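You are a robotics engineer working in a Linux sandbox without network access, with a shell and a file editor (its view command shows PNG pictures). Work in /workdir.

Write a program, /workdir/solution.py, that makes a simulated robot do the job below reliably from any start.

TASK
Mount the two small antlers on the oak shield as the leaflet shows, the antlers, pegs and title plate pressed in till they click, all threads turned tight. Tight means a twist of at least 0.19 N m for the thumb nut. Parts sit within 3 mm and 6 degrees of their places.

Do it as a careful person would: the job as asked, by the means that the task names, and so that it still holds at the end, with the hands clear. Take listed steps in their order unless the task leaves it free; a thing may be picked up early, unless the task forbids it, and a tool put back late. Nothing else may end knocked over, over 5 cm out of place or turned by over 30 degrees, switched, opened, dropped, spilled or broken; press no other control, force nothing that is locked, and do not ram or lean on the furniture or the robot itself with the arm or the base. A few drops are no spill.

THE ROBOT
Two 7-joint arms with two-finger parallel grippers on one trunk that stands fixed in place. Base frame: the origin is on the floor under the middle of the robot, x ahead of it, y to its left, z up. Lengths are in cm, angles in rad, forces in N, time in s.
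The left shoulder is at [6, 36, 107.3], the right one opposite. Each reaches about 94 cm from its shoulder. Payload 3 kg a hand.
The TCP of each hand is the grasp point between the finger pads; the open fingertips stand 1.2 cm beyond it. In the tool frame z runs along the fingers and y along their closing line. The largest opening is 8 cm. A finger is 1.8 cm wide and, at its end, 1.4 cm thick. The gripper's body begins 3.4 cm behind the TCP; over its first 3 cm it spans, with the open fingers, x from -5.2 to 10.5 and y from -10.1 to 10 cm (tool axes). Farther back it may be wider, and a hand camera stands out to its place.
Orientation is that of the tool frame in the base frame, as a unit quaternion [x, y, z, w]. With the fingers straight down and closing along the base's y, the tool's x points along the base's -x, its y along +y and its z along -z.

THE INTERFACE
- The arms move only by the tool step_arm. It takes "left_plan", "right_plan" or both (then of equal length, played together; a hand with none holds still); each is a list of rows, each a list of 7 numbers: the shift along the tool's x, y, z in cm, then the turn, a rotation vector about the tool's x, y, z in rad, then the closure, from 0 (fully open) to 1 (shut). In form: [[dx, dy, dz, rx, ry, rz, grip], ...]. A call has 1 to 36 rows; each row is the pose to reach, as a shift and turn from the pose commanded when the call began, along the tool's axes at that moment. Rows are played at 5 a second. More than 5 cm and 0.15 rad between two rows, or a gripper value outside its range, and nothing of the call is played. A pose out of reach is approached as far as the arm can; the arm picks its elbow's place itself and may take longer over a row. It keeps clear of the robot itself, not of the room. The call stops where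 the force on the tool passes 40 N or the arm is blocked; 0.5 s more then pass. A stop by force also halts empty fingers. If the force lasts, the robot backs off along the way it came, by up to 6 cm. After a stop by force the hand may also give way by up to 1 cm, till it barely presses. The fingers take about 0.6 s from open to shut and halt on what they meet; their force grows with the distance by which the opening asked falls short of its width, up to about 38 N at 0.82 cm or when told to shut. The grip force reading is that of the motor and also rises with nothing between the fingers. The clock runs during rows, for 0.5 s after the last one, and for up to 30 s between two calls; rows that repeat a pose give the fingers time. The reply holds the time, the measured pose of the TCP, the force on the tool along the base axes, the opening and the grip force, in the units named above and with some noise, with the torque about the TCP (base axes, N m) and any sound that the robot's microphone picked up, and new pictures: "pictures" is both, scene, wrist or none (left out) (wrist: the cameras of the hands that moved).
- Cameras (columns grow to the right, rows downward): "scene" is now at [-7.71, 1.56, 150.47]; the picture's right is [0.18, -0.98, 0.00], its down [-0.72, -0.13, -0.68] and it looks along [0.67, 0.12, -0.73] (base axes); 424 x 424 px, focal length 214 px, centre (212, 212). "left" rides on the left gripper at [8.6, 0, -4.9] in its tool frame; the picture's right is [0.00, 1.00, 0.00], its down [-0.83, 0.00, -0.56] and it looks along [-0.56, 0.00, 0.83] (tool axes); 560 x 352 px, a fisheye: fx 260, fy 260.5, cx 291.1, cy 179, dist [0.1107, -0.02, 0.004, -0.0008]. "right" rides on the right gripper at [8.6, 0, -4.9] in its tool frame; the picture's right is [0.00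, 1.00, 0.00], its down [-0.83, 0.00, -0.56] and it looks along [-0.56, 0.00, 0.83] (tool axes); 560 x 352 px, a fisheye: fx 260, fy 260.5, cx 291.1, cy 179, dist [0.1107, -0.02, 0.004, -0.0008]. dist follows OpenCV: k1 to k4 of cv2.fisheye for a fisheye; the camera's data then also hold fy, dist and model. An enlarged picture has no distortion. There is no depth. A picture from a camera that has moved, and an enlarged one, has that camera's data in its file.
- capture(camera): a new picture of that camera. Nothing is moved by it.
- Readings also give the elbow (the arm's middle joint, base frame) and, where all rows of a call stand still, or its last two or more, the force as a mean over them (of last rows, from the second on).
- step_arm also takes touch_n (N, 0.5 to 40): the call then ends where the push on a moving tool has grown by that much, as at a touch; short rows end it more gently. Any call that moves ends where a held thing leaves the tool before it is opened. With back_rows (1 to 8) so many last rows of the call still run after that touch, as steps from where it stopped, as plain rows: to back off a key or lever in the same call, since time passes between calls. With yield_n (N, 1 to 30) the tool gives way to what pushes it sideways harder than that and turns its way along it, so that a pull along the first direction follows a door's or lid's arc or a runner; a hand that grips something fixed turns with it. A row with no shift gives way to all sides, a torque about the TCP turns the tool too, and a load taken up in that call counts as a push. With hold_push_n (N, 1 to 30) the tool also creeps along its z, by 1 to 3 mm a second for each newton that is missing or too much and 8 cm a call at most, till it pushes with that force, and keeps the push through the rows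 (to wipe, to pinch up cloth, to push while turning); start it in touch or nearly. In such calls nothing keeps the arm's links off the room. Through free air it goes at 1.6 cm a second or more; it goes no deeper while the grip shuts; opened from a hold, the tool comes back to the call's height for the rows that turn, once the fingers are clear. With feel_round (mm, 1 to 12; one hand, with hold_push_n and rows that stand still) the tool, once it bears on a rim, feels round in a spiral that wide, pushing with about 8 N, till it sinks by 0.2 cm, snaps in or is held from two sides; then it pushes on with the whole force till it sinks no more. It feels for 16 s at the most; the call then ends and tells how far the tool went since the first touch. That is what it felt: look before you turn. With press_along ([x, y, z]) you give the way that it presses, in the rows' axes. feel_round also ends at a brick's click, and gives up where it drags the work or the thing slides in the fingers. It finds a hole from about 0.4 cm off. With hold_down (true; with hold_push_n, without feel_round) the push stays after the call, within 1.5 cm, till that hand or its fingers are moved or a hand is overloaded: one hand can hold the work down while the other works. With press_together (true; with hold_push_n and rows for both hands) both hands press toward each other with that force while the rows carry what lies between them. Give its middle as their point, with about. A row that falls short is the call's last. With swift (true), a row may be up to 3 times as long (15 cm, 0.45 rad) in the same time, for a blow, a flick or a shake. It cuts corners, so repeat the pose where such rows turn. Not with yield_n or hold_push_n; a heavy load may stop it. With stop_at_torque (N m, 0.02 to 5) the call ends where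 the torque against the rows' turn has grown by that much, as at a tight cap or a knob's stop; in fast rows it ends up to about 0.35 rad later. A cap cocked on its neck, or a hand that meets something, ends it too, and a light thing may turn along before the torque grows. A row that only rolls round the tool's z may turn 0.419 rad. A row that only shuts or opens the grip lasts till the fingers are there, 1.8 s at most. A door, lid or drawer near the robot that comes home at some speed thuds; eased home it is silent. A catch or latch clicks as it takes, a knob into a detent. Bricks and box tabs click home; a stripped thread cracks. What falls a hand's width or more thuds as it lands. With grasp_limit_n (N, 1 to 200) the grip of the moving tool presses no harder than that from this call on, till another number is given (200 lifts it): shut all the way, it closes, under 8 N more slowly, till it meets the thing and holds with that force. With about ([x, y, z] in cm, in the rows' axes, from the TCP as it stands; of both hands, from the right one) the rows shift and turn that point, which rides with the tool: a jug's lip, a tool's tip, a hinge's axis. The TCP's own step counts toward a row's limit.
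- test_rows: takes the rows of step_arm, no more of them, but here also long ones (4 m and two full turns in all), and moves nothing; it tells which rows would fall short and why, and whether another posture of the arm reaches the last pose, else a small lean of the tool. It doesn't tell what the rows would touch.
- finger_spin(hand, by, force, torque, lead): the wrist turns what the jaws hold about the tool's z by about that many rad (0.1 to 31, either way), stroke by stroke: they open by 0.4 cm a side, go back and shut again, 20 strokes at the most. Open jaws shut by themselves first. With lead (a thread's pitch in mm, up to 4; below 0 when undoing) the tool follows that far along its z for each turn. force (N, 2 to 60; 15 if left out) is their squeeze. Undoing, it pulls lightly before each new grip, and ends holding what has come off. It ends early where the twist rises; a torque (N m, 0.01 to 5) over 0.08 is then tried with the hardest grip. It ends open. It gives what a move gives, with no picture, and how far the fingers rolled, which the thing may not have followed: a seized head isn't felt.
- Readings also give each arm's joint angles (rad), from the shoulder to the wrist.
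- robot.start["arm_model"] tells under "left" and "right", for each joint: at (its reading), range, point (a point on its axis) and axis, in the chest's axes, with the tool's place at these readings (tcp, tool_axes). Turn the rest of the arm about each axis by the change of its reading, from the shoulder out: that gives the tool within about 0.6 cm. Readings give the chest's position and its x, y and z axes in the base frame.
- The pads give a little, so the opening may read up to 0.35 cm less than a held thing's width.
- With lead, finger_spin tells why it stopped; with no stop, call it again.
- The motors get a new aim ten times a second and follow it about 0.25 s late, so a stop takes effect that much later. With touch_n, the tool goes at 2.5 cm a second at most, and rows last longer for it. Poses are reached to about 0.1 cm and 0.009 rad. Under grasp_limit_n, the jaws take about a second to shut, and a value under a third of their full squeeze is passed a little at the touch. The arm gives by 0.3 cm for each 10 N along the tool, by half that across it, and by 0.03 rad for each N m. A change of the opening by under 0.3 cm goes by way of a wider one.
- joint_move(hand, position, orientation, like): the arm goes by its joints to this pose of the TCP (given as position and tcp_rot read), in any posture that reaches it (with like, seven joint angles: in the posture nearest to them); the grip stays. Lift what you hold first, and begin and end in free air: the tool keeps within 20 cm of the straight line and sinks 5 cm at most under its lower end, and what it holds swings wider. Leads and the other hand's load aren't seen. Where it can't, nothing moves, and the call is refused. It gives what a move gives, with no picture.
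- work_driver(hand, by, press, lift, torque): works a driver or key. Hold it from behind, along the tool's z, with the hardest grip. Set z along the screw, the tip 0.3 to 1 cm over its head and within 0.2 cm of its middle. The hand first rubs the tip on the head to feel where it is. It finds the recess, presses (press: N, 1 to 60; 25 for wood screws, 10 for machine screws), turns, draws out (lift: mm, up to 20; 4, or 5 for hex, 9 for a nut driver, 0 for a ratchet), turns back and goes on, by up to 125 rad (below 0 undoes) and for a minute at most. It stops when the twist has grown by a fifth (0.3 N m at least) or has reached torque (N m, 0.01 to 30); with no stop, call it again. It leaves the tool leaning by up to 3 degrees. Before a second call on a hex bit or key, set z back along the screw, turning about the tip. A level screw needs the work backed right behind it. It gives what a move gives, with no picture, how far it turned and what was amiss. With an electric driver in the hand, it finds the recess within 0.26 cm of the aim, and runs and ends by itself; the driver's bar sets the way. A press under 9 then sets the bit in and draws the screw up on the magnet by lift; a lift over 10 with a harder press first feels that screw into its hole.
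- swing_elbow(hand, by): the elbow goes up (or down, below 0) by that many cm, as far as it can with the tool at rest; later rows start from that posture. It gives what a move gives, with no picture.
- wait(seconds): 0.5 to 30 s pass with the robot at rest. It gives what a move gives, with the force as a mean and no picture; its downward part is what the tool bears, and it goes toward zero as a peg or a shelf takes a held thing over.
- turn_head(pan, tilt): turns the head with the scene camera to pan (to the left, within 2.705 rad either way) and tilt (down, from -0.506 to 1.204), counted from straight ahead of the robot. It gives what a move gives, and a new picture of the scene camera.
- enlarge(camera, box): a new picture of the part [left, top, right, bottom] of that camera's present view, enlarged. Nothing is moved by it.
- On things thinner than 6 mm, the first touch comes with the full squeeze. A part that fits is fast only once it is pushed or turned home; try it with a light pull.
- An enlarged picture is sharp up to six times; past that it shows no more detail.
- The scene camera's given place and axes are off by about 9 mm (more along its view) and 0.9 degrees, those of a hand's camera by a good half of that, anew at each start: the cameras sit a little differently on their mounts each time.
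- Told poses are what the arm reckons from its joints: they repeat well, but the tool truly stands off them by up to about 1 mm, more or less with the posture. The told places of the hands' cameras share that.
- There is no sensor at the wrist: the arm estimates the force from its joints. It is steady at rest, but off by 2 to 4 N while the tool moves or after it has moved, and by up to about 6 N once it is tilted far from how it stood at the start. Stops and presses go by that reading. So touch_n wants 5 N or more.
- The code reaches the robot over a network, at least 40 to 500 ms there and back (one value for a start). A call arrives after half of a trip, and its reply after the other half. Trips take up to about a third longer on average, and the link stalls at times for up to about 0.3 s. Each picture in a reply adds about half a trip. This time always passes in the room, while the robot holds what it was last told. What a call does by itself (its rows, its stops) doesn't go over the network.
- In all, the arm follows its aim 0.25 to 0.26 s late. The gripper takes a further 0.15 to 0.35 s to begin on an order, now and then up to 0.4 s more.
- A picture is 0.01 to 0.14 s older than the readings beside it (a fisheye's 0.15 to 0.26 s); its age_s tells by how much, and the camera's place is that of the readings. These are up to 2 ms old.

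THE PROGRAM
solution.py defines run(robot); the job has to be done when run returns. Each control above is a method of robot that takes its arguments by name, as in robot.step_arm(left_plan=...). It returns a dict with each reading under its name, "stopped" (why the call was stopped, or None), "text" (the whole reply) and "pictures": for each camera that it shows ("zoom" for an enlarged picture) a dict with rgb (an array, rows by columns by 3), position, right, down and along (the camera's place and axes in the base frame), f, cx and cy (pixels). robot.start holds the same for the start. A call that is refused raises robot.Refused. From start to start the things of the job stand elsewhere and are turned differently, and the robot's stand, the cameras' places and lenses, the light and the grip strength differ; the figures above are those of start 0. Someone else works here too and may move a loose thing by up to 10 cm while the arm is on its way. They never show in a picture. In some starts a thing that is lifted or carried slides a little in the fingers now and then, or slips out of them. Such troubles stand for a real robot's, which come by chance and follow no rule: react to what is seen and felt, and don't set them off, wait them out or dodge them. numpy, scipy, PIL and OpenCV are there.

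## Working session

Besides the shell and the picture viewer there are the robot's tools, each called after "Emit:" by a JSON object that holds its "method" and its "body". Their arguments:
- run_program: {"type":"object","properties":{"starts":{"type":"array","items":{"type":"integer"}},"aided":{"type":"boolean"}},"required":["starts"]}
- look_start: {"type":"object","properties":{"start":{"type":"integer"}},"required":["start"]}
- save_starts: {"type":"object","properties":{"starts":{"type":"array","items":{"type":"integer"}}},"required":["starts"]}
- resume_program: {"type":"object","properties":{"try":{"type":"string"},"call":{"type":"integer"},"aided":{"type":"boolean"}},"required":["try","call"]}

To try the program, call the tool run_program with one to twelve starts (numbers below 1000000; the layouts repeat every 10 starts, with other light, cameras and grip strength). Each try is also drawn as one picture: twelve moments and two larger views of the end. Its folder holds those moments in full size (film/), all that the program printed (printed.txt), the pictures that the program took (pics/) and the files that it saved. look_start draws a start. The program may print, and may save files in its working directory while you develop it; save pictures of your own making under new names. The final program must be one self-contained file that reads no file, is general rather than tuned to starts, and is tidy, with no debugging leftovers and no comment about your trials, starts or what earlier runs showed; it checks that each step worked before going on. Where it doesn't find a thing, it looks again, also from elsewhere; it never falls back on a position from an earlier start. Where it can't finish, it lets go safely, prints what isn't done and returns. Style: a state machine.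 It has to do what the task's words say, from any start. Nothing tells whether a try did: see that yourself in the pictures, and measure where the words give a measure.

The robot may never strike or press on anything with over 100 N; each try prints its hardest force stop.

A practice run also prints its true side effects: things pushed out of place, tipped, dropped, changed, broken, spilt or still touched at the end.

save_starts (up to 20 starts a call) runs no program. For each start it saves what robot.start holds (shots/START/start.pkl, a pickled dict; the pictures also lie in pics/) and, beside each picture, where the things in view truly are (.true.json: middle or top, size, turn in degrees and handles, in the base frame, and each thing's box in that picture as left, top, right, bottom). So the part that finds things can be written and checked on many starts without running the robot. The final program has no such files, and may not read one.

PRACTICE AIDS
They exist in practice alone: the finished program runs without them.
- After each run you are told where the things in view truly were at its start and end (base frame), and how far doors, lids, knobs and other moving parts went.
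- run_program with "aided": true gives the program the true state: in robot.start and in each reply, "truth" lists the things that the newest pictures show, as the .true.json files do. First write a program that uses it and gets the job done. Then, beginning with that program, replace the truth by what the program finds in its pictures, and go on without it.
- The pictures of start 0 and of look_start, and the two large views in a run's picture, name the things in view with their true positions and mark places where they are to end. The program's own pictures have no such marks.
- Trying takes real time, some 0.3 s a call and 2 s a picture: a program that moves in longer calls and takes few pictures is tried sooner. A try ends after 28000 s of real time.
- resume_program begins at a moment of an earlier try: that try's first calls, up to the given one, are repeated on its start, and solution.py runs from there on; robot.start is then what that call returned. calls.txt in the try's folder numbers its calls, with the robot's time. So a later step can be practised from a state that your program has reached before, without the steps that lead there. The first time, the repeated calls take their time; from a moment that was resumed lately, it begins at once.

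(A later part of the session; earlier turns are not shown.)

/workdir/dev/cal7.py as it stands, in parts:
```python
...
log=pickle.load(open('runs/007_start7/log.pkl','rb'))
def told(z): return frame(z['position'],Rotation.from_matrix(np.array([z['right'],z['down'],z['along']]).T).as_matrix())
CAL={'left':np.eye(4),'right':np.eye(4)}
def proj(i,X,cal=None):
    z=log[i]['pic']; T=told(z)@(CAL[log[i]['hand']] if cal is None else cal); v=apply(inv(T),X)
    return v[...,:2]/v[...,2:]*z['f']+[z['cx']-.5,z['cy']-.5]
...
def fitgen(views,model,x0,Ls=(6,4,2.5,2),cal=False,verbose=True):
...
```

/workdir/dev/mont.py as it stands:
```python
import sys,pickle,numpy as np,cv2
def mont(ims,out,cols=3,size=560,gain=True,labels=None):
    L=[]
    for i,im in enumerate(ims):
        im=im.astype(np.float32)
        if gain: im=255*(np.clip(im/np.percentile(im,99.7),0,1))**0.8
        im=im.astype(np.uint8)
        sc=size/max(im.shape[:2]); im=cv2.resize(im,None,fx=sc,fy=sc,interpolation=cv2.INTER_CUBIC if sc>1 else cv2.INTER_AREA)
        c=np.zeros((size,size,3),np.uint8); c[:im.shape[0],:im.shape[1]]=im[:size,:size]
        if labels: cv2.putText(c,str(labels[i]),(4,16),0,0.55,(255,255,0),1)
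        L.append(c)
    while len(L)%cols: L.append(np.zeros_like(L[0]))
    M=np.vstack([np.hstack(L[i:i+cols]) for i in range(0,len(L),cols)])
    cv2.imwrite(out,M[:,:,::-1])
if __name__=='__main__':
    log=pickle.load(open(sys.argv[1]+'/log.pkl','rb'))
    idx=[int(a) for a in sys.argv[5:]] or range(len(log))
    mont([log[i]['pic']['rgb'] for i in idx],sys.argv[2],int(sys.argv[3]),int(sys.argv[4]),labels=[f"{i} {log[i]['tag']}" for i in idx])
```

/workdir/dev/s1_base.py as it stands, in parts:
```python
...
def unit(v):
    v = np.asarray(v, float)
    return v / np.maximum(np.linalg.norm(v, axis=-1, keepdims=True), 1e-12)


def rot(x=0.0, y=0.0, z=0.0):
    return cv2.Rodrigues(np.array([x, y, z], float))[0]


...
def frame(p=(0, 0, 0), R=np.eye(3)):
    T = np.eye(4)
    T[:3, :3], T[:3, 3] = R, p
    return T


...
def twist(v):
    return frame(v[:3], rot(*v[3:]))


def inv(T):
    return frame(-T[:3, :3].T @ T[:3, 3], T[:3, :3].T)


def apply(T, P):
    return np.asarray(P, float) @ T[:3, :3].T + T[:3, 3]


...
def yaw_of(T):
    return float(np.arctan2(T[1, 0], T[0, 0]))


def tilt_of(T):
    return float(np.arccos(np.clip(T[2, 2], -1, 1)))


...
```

View /workdir/pics/a.png

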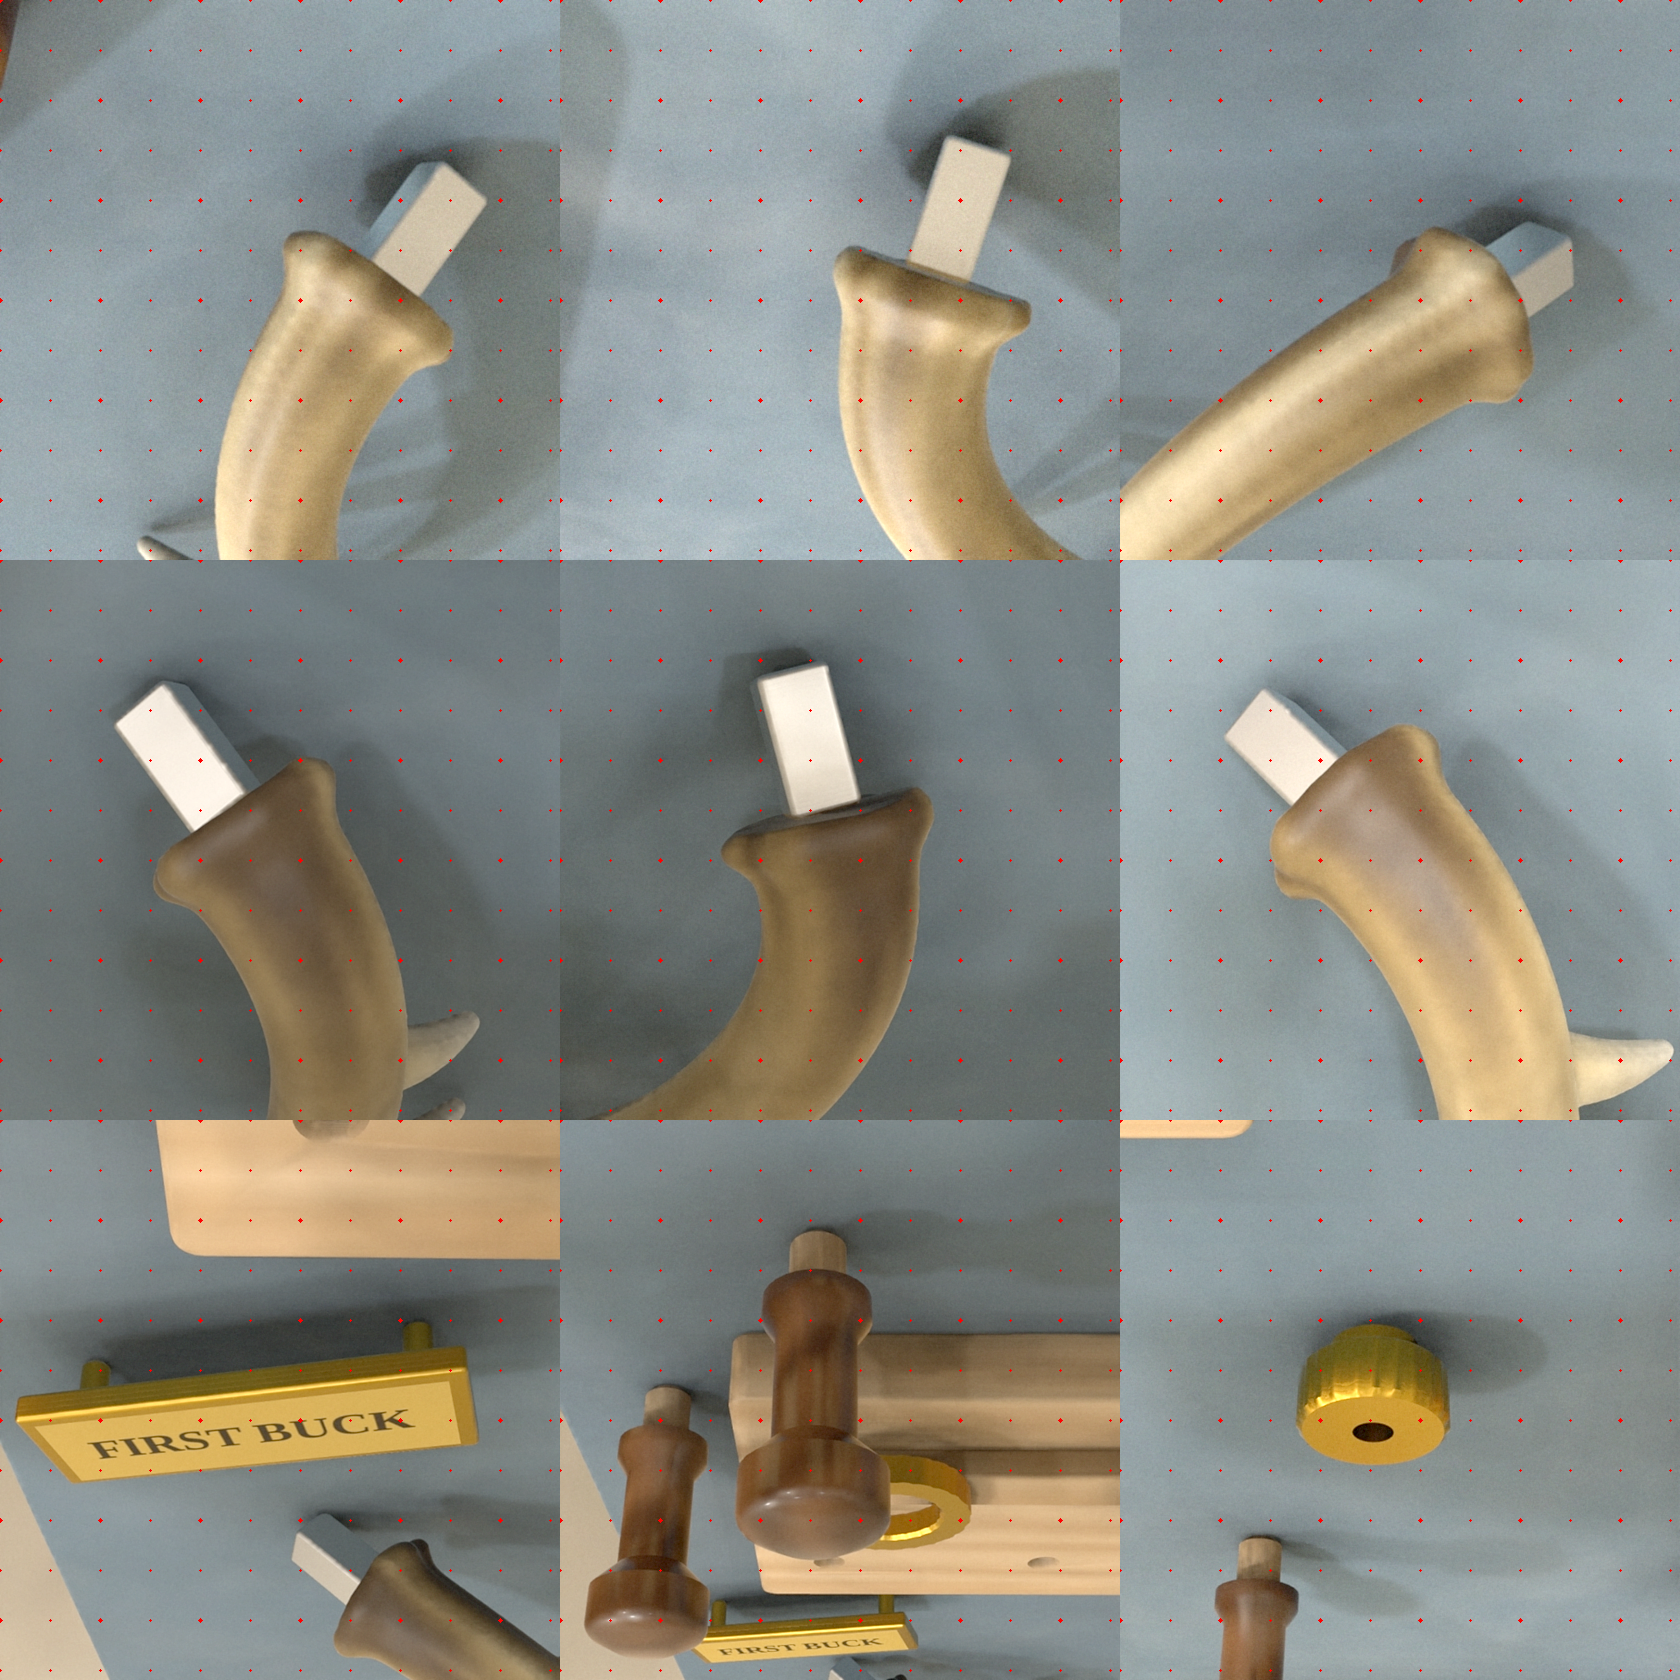

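```bash
cd /workdir; cat > dev/m3.py <<'E'
import sys; sys.path.insert(0,'dev')
from cal7 import *
from mont import mont
from scipy.interpolate import CubicSpline
from scipy import ndimage
def ray(i,u):
    z=log[i]['pic']; T=told(z)@CAL[log[i]['hand']]; return T[:3,3],unit(T[:3,:3]@[(u[0]-z['cx']+.5)/z['f'],(u[1]-z['cy']+.5)/z['f'],1])
def tri(o):
    A=0;b=0
    for i,u in o.items():
        c,d=ray(i,u); M=np.eye(3)-np.outer(d,d); A=A+M; b=b+M@c
    X=np.linalg.solve(A,b); return X
out={}
for name,A,Bb,base,vs in [('forked',{22:(441,162),23:(387,136),21:(452,242)},{22:(486,201),23:(450,157),21:(453,287)},{23:[(348,262),(410,281)],22:[(375,260),(417,295)]},[21,22,23,24]),
   ('three',{53:(163,124),54:(267,105),55:(144,131)},{53:(116,164),54:(199,121),55:(105,177)},{54:[(298,240),(232,255)],53:[(245,235),(193,271)]},[52,53,54,55])]:
    a,b=tri(A),tri(Bb); print(name,a,b,np.linalg.norm(a-b))
    N=[]
    for i,(u,v) in base.items():
        for X,w in((a,u),(b,v)):
            c,d=ray(i,w); N.append(unit(np.cross(X-c,d)))
    z=np.linalg.svd(np.array(N+[unit(a-b)*0.3]))[2][-1]; z*=np.sign(z[2]); e=unit((a-b)-z*((a-b)@z)); n=np.cross(z,e); n*=np.sign(n[2])
    print('axis',z,np.degrees(np.arccos(z[2])),'face normal',n)
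    i=list(base)[0]; c,d=ray(i,base[i][0]); s=np.linalg.lstsq(np.c_[z,-d],c-a,rcond=None)[0][0]; print('len',s)
    # frame: z along the tenon, y = -face normal (the side the antler leans to)
    y=-n; x=np.cross(y,z); T0=frame((a+b)/2-n*0.47+z*s,np.c_[x,y,z])
    def model(p,i):
        T=T0@twist(p[:6]); h=p[6]; l=p[7]; cam=apply(inv(T),(told(log[i]['pic'])@CAL[log[i]['hand']])[:3,3]); P=[];D=[]
        for sx in(-1,1):
            for sy in(-1,1):
                if sx*cam[0]>1 or sy*cam[1]>1:
                    for t in np.linspace(0.1,0.55,12): P.append([sx*h,sy*h,-l+t*1.9]); D.append([0,0,1])
        for t in np.linspace(-.7,.7,8): P.append([t*h,-h,-l]); D.append([1,0,0])
        return apply(T,np.array(P)),np.array(D)@T[:3,:3].T
    p=fitgen(vs,model,np.r_[np.zeros(6),0.47,s],Ls=(5,4,3,2,2)); T=T0@twist(p[:6]); T=T@frame((0,0,s-p[7])); print(p,'\n',T,np.degrees(tilt_of(T)),np.degrees(yaw_of(T)))
    out[name]=T
pickle.dump(out,open('dev/ten.pkl','wb'))
ims=[]
for name,vs in(('forked',[15,16,17,18]),('three',[46,47,48,49])):
    for i in vs:
        im=log[i]['pic']['rgb'].astype(np.float32); im=(255*np.clip(im/np.percentile(im,99.9),0,1)**0.7).astype(np.uint8)
        for a in range(0,560,50):
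            for b in range(0,560,50): cv2.circle(im,(a,b),1 if (a%100 or b%100) else 2,(255,0,0),-1)
        if i not in(17,48): ims.append(im)
mont(ims,'pics/a.png',3,560,gain=False)
E
python3 dev/m3.py
```

```text
forked [86.422 51.267 74.52 ] [87.329 51.358 74.774] 0.9468961702848002
axis [-0.078 -0.766  0.638] 50.34784861071319 face normal [-0.267  0.633  0.727]
len 1.9510998316295265
med res 0.3561689607526568 [0.35, 0.29, 0.94, 0.23]
[-0.04   0.068 -2.078  0.029  0.014  0.008  0.476 -0.086] 
 [[-0.957  0.272 -0.099 86.865]
 [-0.108 -0.654 -0.749 49.548]
 [-0.269 -0.706  0.655 75.519]
 [ 0.     0.     0.     1.   ]] 49.06188987296981 -173.54647930578764
three [ 82.453 -23.226  74.548] [ 83.325 -23.335  74.775] 0.9076083363667542
axis [-0.128  0.7    0.702] 45.37777774083813 face normal [-0.26  -0.707  0.658]
len 1.8284133354990437
med res 0.43718747569211913 [1.42, 0.28, 0.47, 0.14]
[ 0.004 -0.115 -0.137  0.037 -0.011 -0.029  0.47   1.655] 
 [[  0.948   0.283  -0.148  82.743]
 [ -0.112   0.73    0.675 -21.728]
 [  0.299  -0.623   0.723  75.743]
 [  0.      0.      0.      1.   ]] 43.67953942402777 -6.74498578893038
```

View /workdir/pics/a.png

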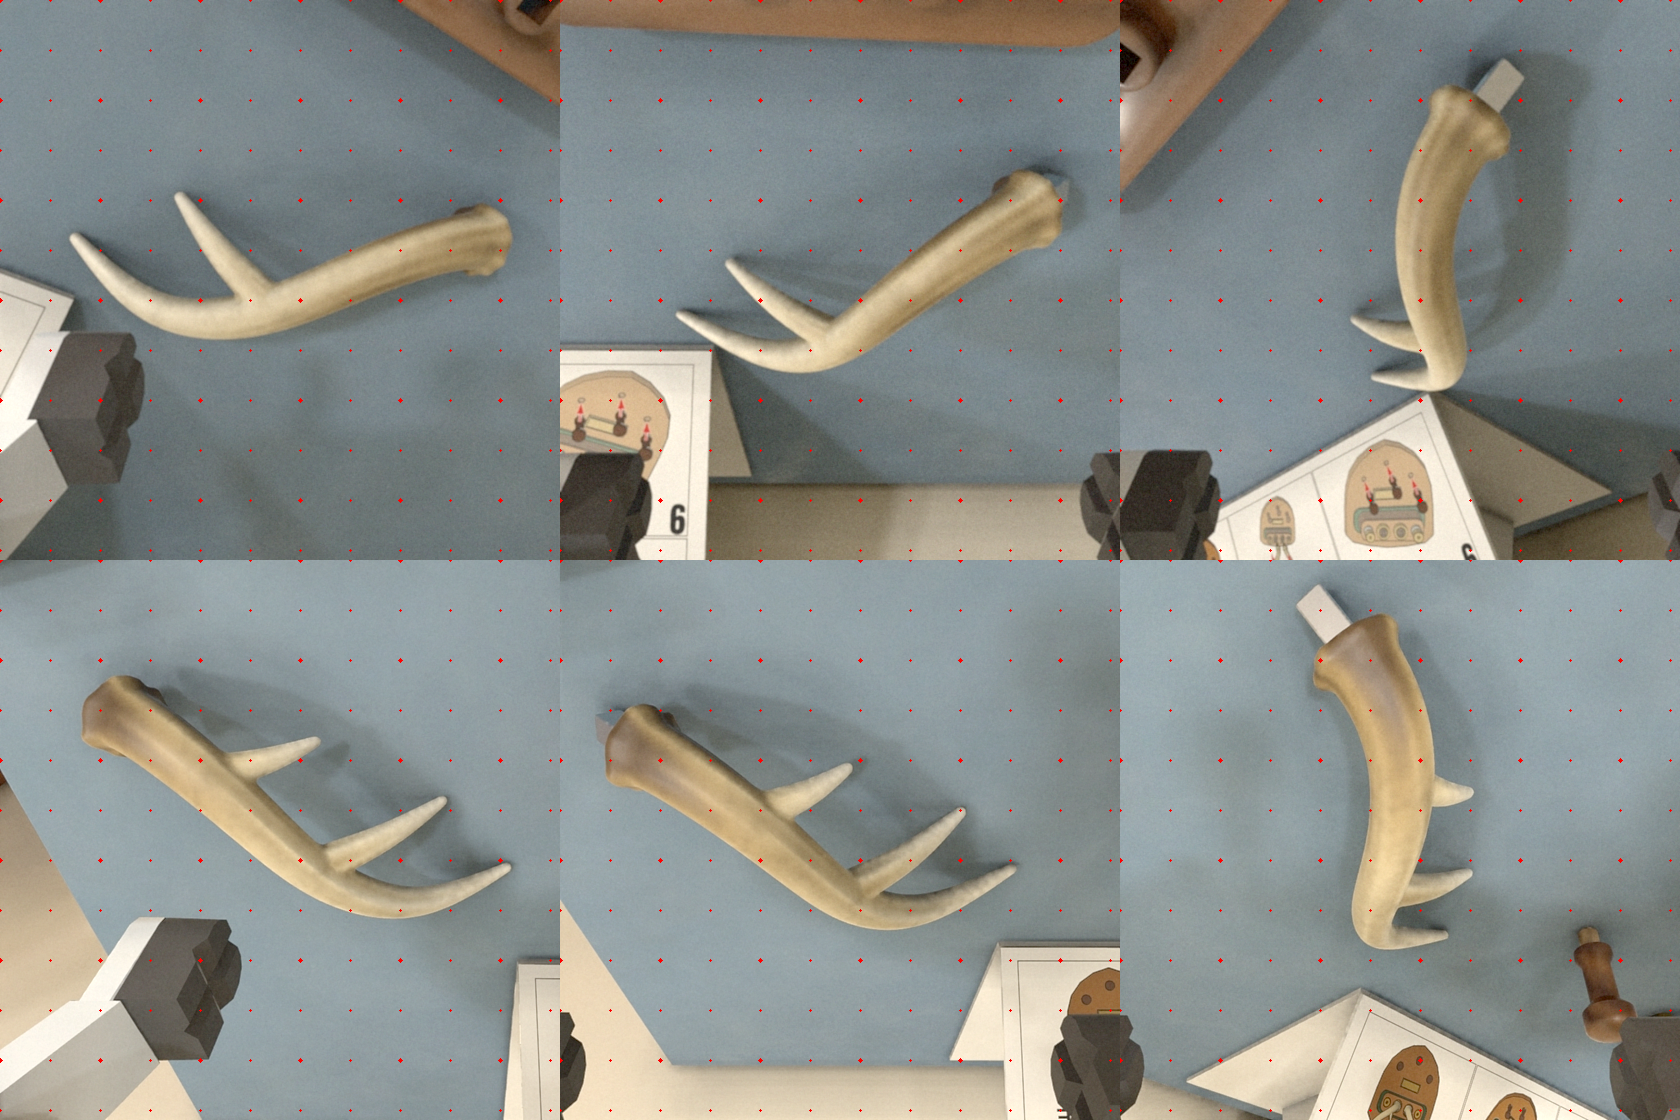

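```bash
cd /workdir; cat > dev/m4.py <<'E'
import sys; sys.path.insert(0,'dev')
from cal7 import *
from mont import mont
from scipy.interpolate import CubicSpline
from scipy import ndimage
def cam(i): return (told(log[i]['pic'])@CAL[log[i]['hand']])
def ray(i,u):
    z=log[i]['pic']; T=cam(i); return T[:3,3],unit(T[:3,:3]@[(u[0]-z['cx']+.5)/z['f'],(u[1]-z['cy']+.5)/z['f'],1])
def tri(vs,us):
    A=0;b=0
    for i,u in zip(vs,us):
        c,d=ray(i,u); M=np.eye(3)-np.outer(d,d); A=A+M; b=b+M@c
    return np.linalg.solve(A,b)
# rest orientation of the three-point antler
def mk(p): return (rot(z=p[0])@rot(y=p[1])@rot(x=p[2]))
r=least_squares(lambda p:[yaw_of(mk(p))+np.radians(8),mk(p)[2,2]-np.cos(np.radians(47)),mk(p)[2,0]-0.284],[-.1,-.3,-.8]); R3=mk(r.x); print(r.x,R3)
MX=np.diag([-1.,1,1]); MY=np.diag([1.,-1,1])
RF=MY@R3@MX
T={'three':frame([82.9,-23.28,74.66]+R3@[0,0.47,1.85],R3),'forked':frame([86.875,51.31,74.65]+RF@[0,0.47,1.85],RF)}
F=[[(262,305),(268,345),(312,340)],[(73,237),(121,315),(255,378)],[(179,196),(170,262),(234,320)]]
G=[[(315,305),(290,335),(265,335)],[(508,307),(453,308),(326,375)],[(443,240),(402,250),(349,313)],[(215,210),(195,250),(282,225)],[(317,181),(289,207),(350,232)]]
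f=apply(inv(T['forked']),[tri([15,16,18],u) for u in F])@MX; g=apply(inv(T['three']),[tri([46,47,49],u) for u in G]); print(f,g)
def sdf(i):
    a=cv2.GaussianBlur(log[i]['pic']['rgb'].astype(np.float32),(0,0),1); a=cv2.resize(a,None,fx=2,fy=2,interpolation=cv2.INTER_LINEAR)
    m=(a[...,0]-a[...,2])>-2
    return (ndimage.distance_transform_edt(m)-ndimage.distance_transform_edt(~m))/2
V={'forked':[15,16,17,18,19,20,21,22,23,24],'three':[46,47,48,49,50,51,52,53,54,55]}
SD={i:sdf(i) for v in V.values() for i in v}
beam=np.array([[0,0,.8,1.05],[.5,.5,2.3,1.0],g[3].tolist()+[.9],((g[3]+g[0])/2).tolist()+[.8],g[0].tolist()+[.72],(g[0]*.6+g[1]*.4+[1,0,0]).tolist()+[.6],(g[0]*.3+g[1]*.7+[.8,0,0]).tolist()+[.45],g[1].tolist()+[.16]])
def tine(a,b): return np.array([(a*.75+b*.25).tolist()+[.5],(a*.38+b*.62).tolist()+[.38],b.tolist()+[.16]])
x=np.r_[beam.ravel(),tine(g[0],g[2]).ravel(),tine(g[3],g[4]).ravel(),tine(f[0],f[2]).ravel(),np.zeros(6)]
def curves(x,name):
    out=[]
    for C in [x[:32]]+([x[32:44],x[44:56]] if name=='three' else [x[56:68]]):
        C=C.reshape(-1,4); S=CubicSpline(np.arange(len(C)),C)(np.linspace(0,len(C)-1,len(C)*7))
        out.append(S)
    S=np.vstack(out); P=S[:,:3]@(MX if name=='forked' else np.eye(3))
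    return apply(T[name]@(twist(x[68:]) if name=='forked' else np.eye(4)),P),S[:,3]
def res(x):
    o=[]
    for name,vs in V.items():
        P,r=curves(x,name)
        for i in vs:
            uv=proj(i,P); d=apply(inv(cam(i)),P); k=log[i]['pic']['f']/d[:,2]; ok=(uv>25).all(1)&(uv<535).all(1)
            ax=unit(np.gradient(uv,axis=0)); n=ax[:,::-1]*[1,-1]
            for s in(-1,1):
                q=(uv+s*n*(r*k)[:,None]+.25)*2
                o.append(ndimage.map_coordinates(SD[i],q.T[::-1],order=1,mode='nearest')/k*ok)
    B=x[:32].reshape(-1,4); L=np.linalg.norm(np.diff(B[:,:3],axis=0),axis=1)
    tips=np.r_[x[28:31]-(g[1]+f[1])/2,x[40:43]-g[2],x[52:55]-g[4],x[64:67]-f[2]]
    return np.concatenate(o+[0.3*np.diff(L),tips*1.5,[3*(x[2]-0.9)],(x[:68]-x0[:68])*0.03,x[68:]*0.3])
x0=x.copy()
for sc in(0.5,0.15,0.04): r=least_squares(res,x,loss='soft_l1' if sc>.2 else 'cauchy',f_scale=sc,max_nfev=25,diff_step=None,x_scale=0.1); x=r.x; print(np.median(abs(r.fun[r.fun!=0])))
print(np.round(x[:68].reshape(-1,4),2).tolist(),x[68:]); print(T)
ims=[]
for name,vs in V.items():
    P,r=curves(x,name)
    for i in [vs[0],vs[3],vs[5],vs[8]]:
        im=np.clip(log[i]['pic']['rgb']*2.3,0,255).astype(np.uint8); uv=proj(i,P); k=log[i]['pic']['f']/apply(inv(cam(i)),P)[:,2]
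        for u,a in list(zip(uv,r*k))[::2]: cv2.circle(im,(int(u[0]*8),int(u[1]*8)),int(a*8),(255,0,0),1,cv2.LINE_AA,3)
        ims.append(im)
mont(ims,'pics/a.png',4,450,gain=False)
E
time python3 dev/m4.py
```

```text
[-0.14  -0.288 -0.779] [[ 0.949  0.297 -0.102]
 [-0.133  0.677  0.724]
 [ 0.284 -0.674  0.682]]
[[ 4.783  4.897  6.324]
 [ 5.98  13.398  8.839]
 [ 2.521 10.089  7.129]] [[ 4.837  4.642  6.165]
 [ 6.2   13.498  8.773]
 [ 2.74  10.254  7.063]
 [ 1.285  1.823  3.902]
 [ 0.112  5.126  4.98 ]]
0.07064180621884843
0.0589052989155387
0.05448001846334952
[[-0.05, -0.04, 0.73, 1.45], [0.12, 0.25, 1.98, 1.17], [0.91, 0.98, 3.57, 1.11], [2.58, 2.45, 4.98, 1.03], [5.04, 4.7, 6.04, 1.03], [7.22, 8.27, 7.0, 0.82], [6.81, 11.9, 8.21, 0.53], [6.08, 13.44, 9.07, 0.1], [3.93, 7.95, 6.72, 0.66], [3.84, 8.17, 6.74, 0.66], [2.94, 10.58, 7.0, 0.44], [-0.01, 4.15, 5.41, 0.12], [0.02, 4.15, 5.38, 0.25], [0.0, 4.15, 5.4, 0.21], [4.2, 6.45, 6.6, 0.71], [3.61, 7.97, 6.92, 0.55], [2.66, 10.09, 7.09, 0.32]] [-0.016  0.045 -0.026  0.001 -0.001 -0.019]
{'three': array([[  0.949,   0.297,  -0.102,  82.85 ],
       [ -0.133,   0.677,   0.724, -21.622],
       [  0.284,  -0.674,   0.682,  75.605],
       [  0.   ,   0.   ,   0.   ,   1.   ]]), 'forked': array([[-0.949,  0.297, -0.102, 86.825],
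       [-0.133, -0.677, -0.724, 49.652],
       [-0.284, -0.674,  0.682, 75.595],
       [ 0.   ,  0.   ,  0.   ,  1.   ]])}
real	0m23.492s
user	0m29.194s
sys	0m0.328s
```

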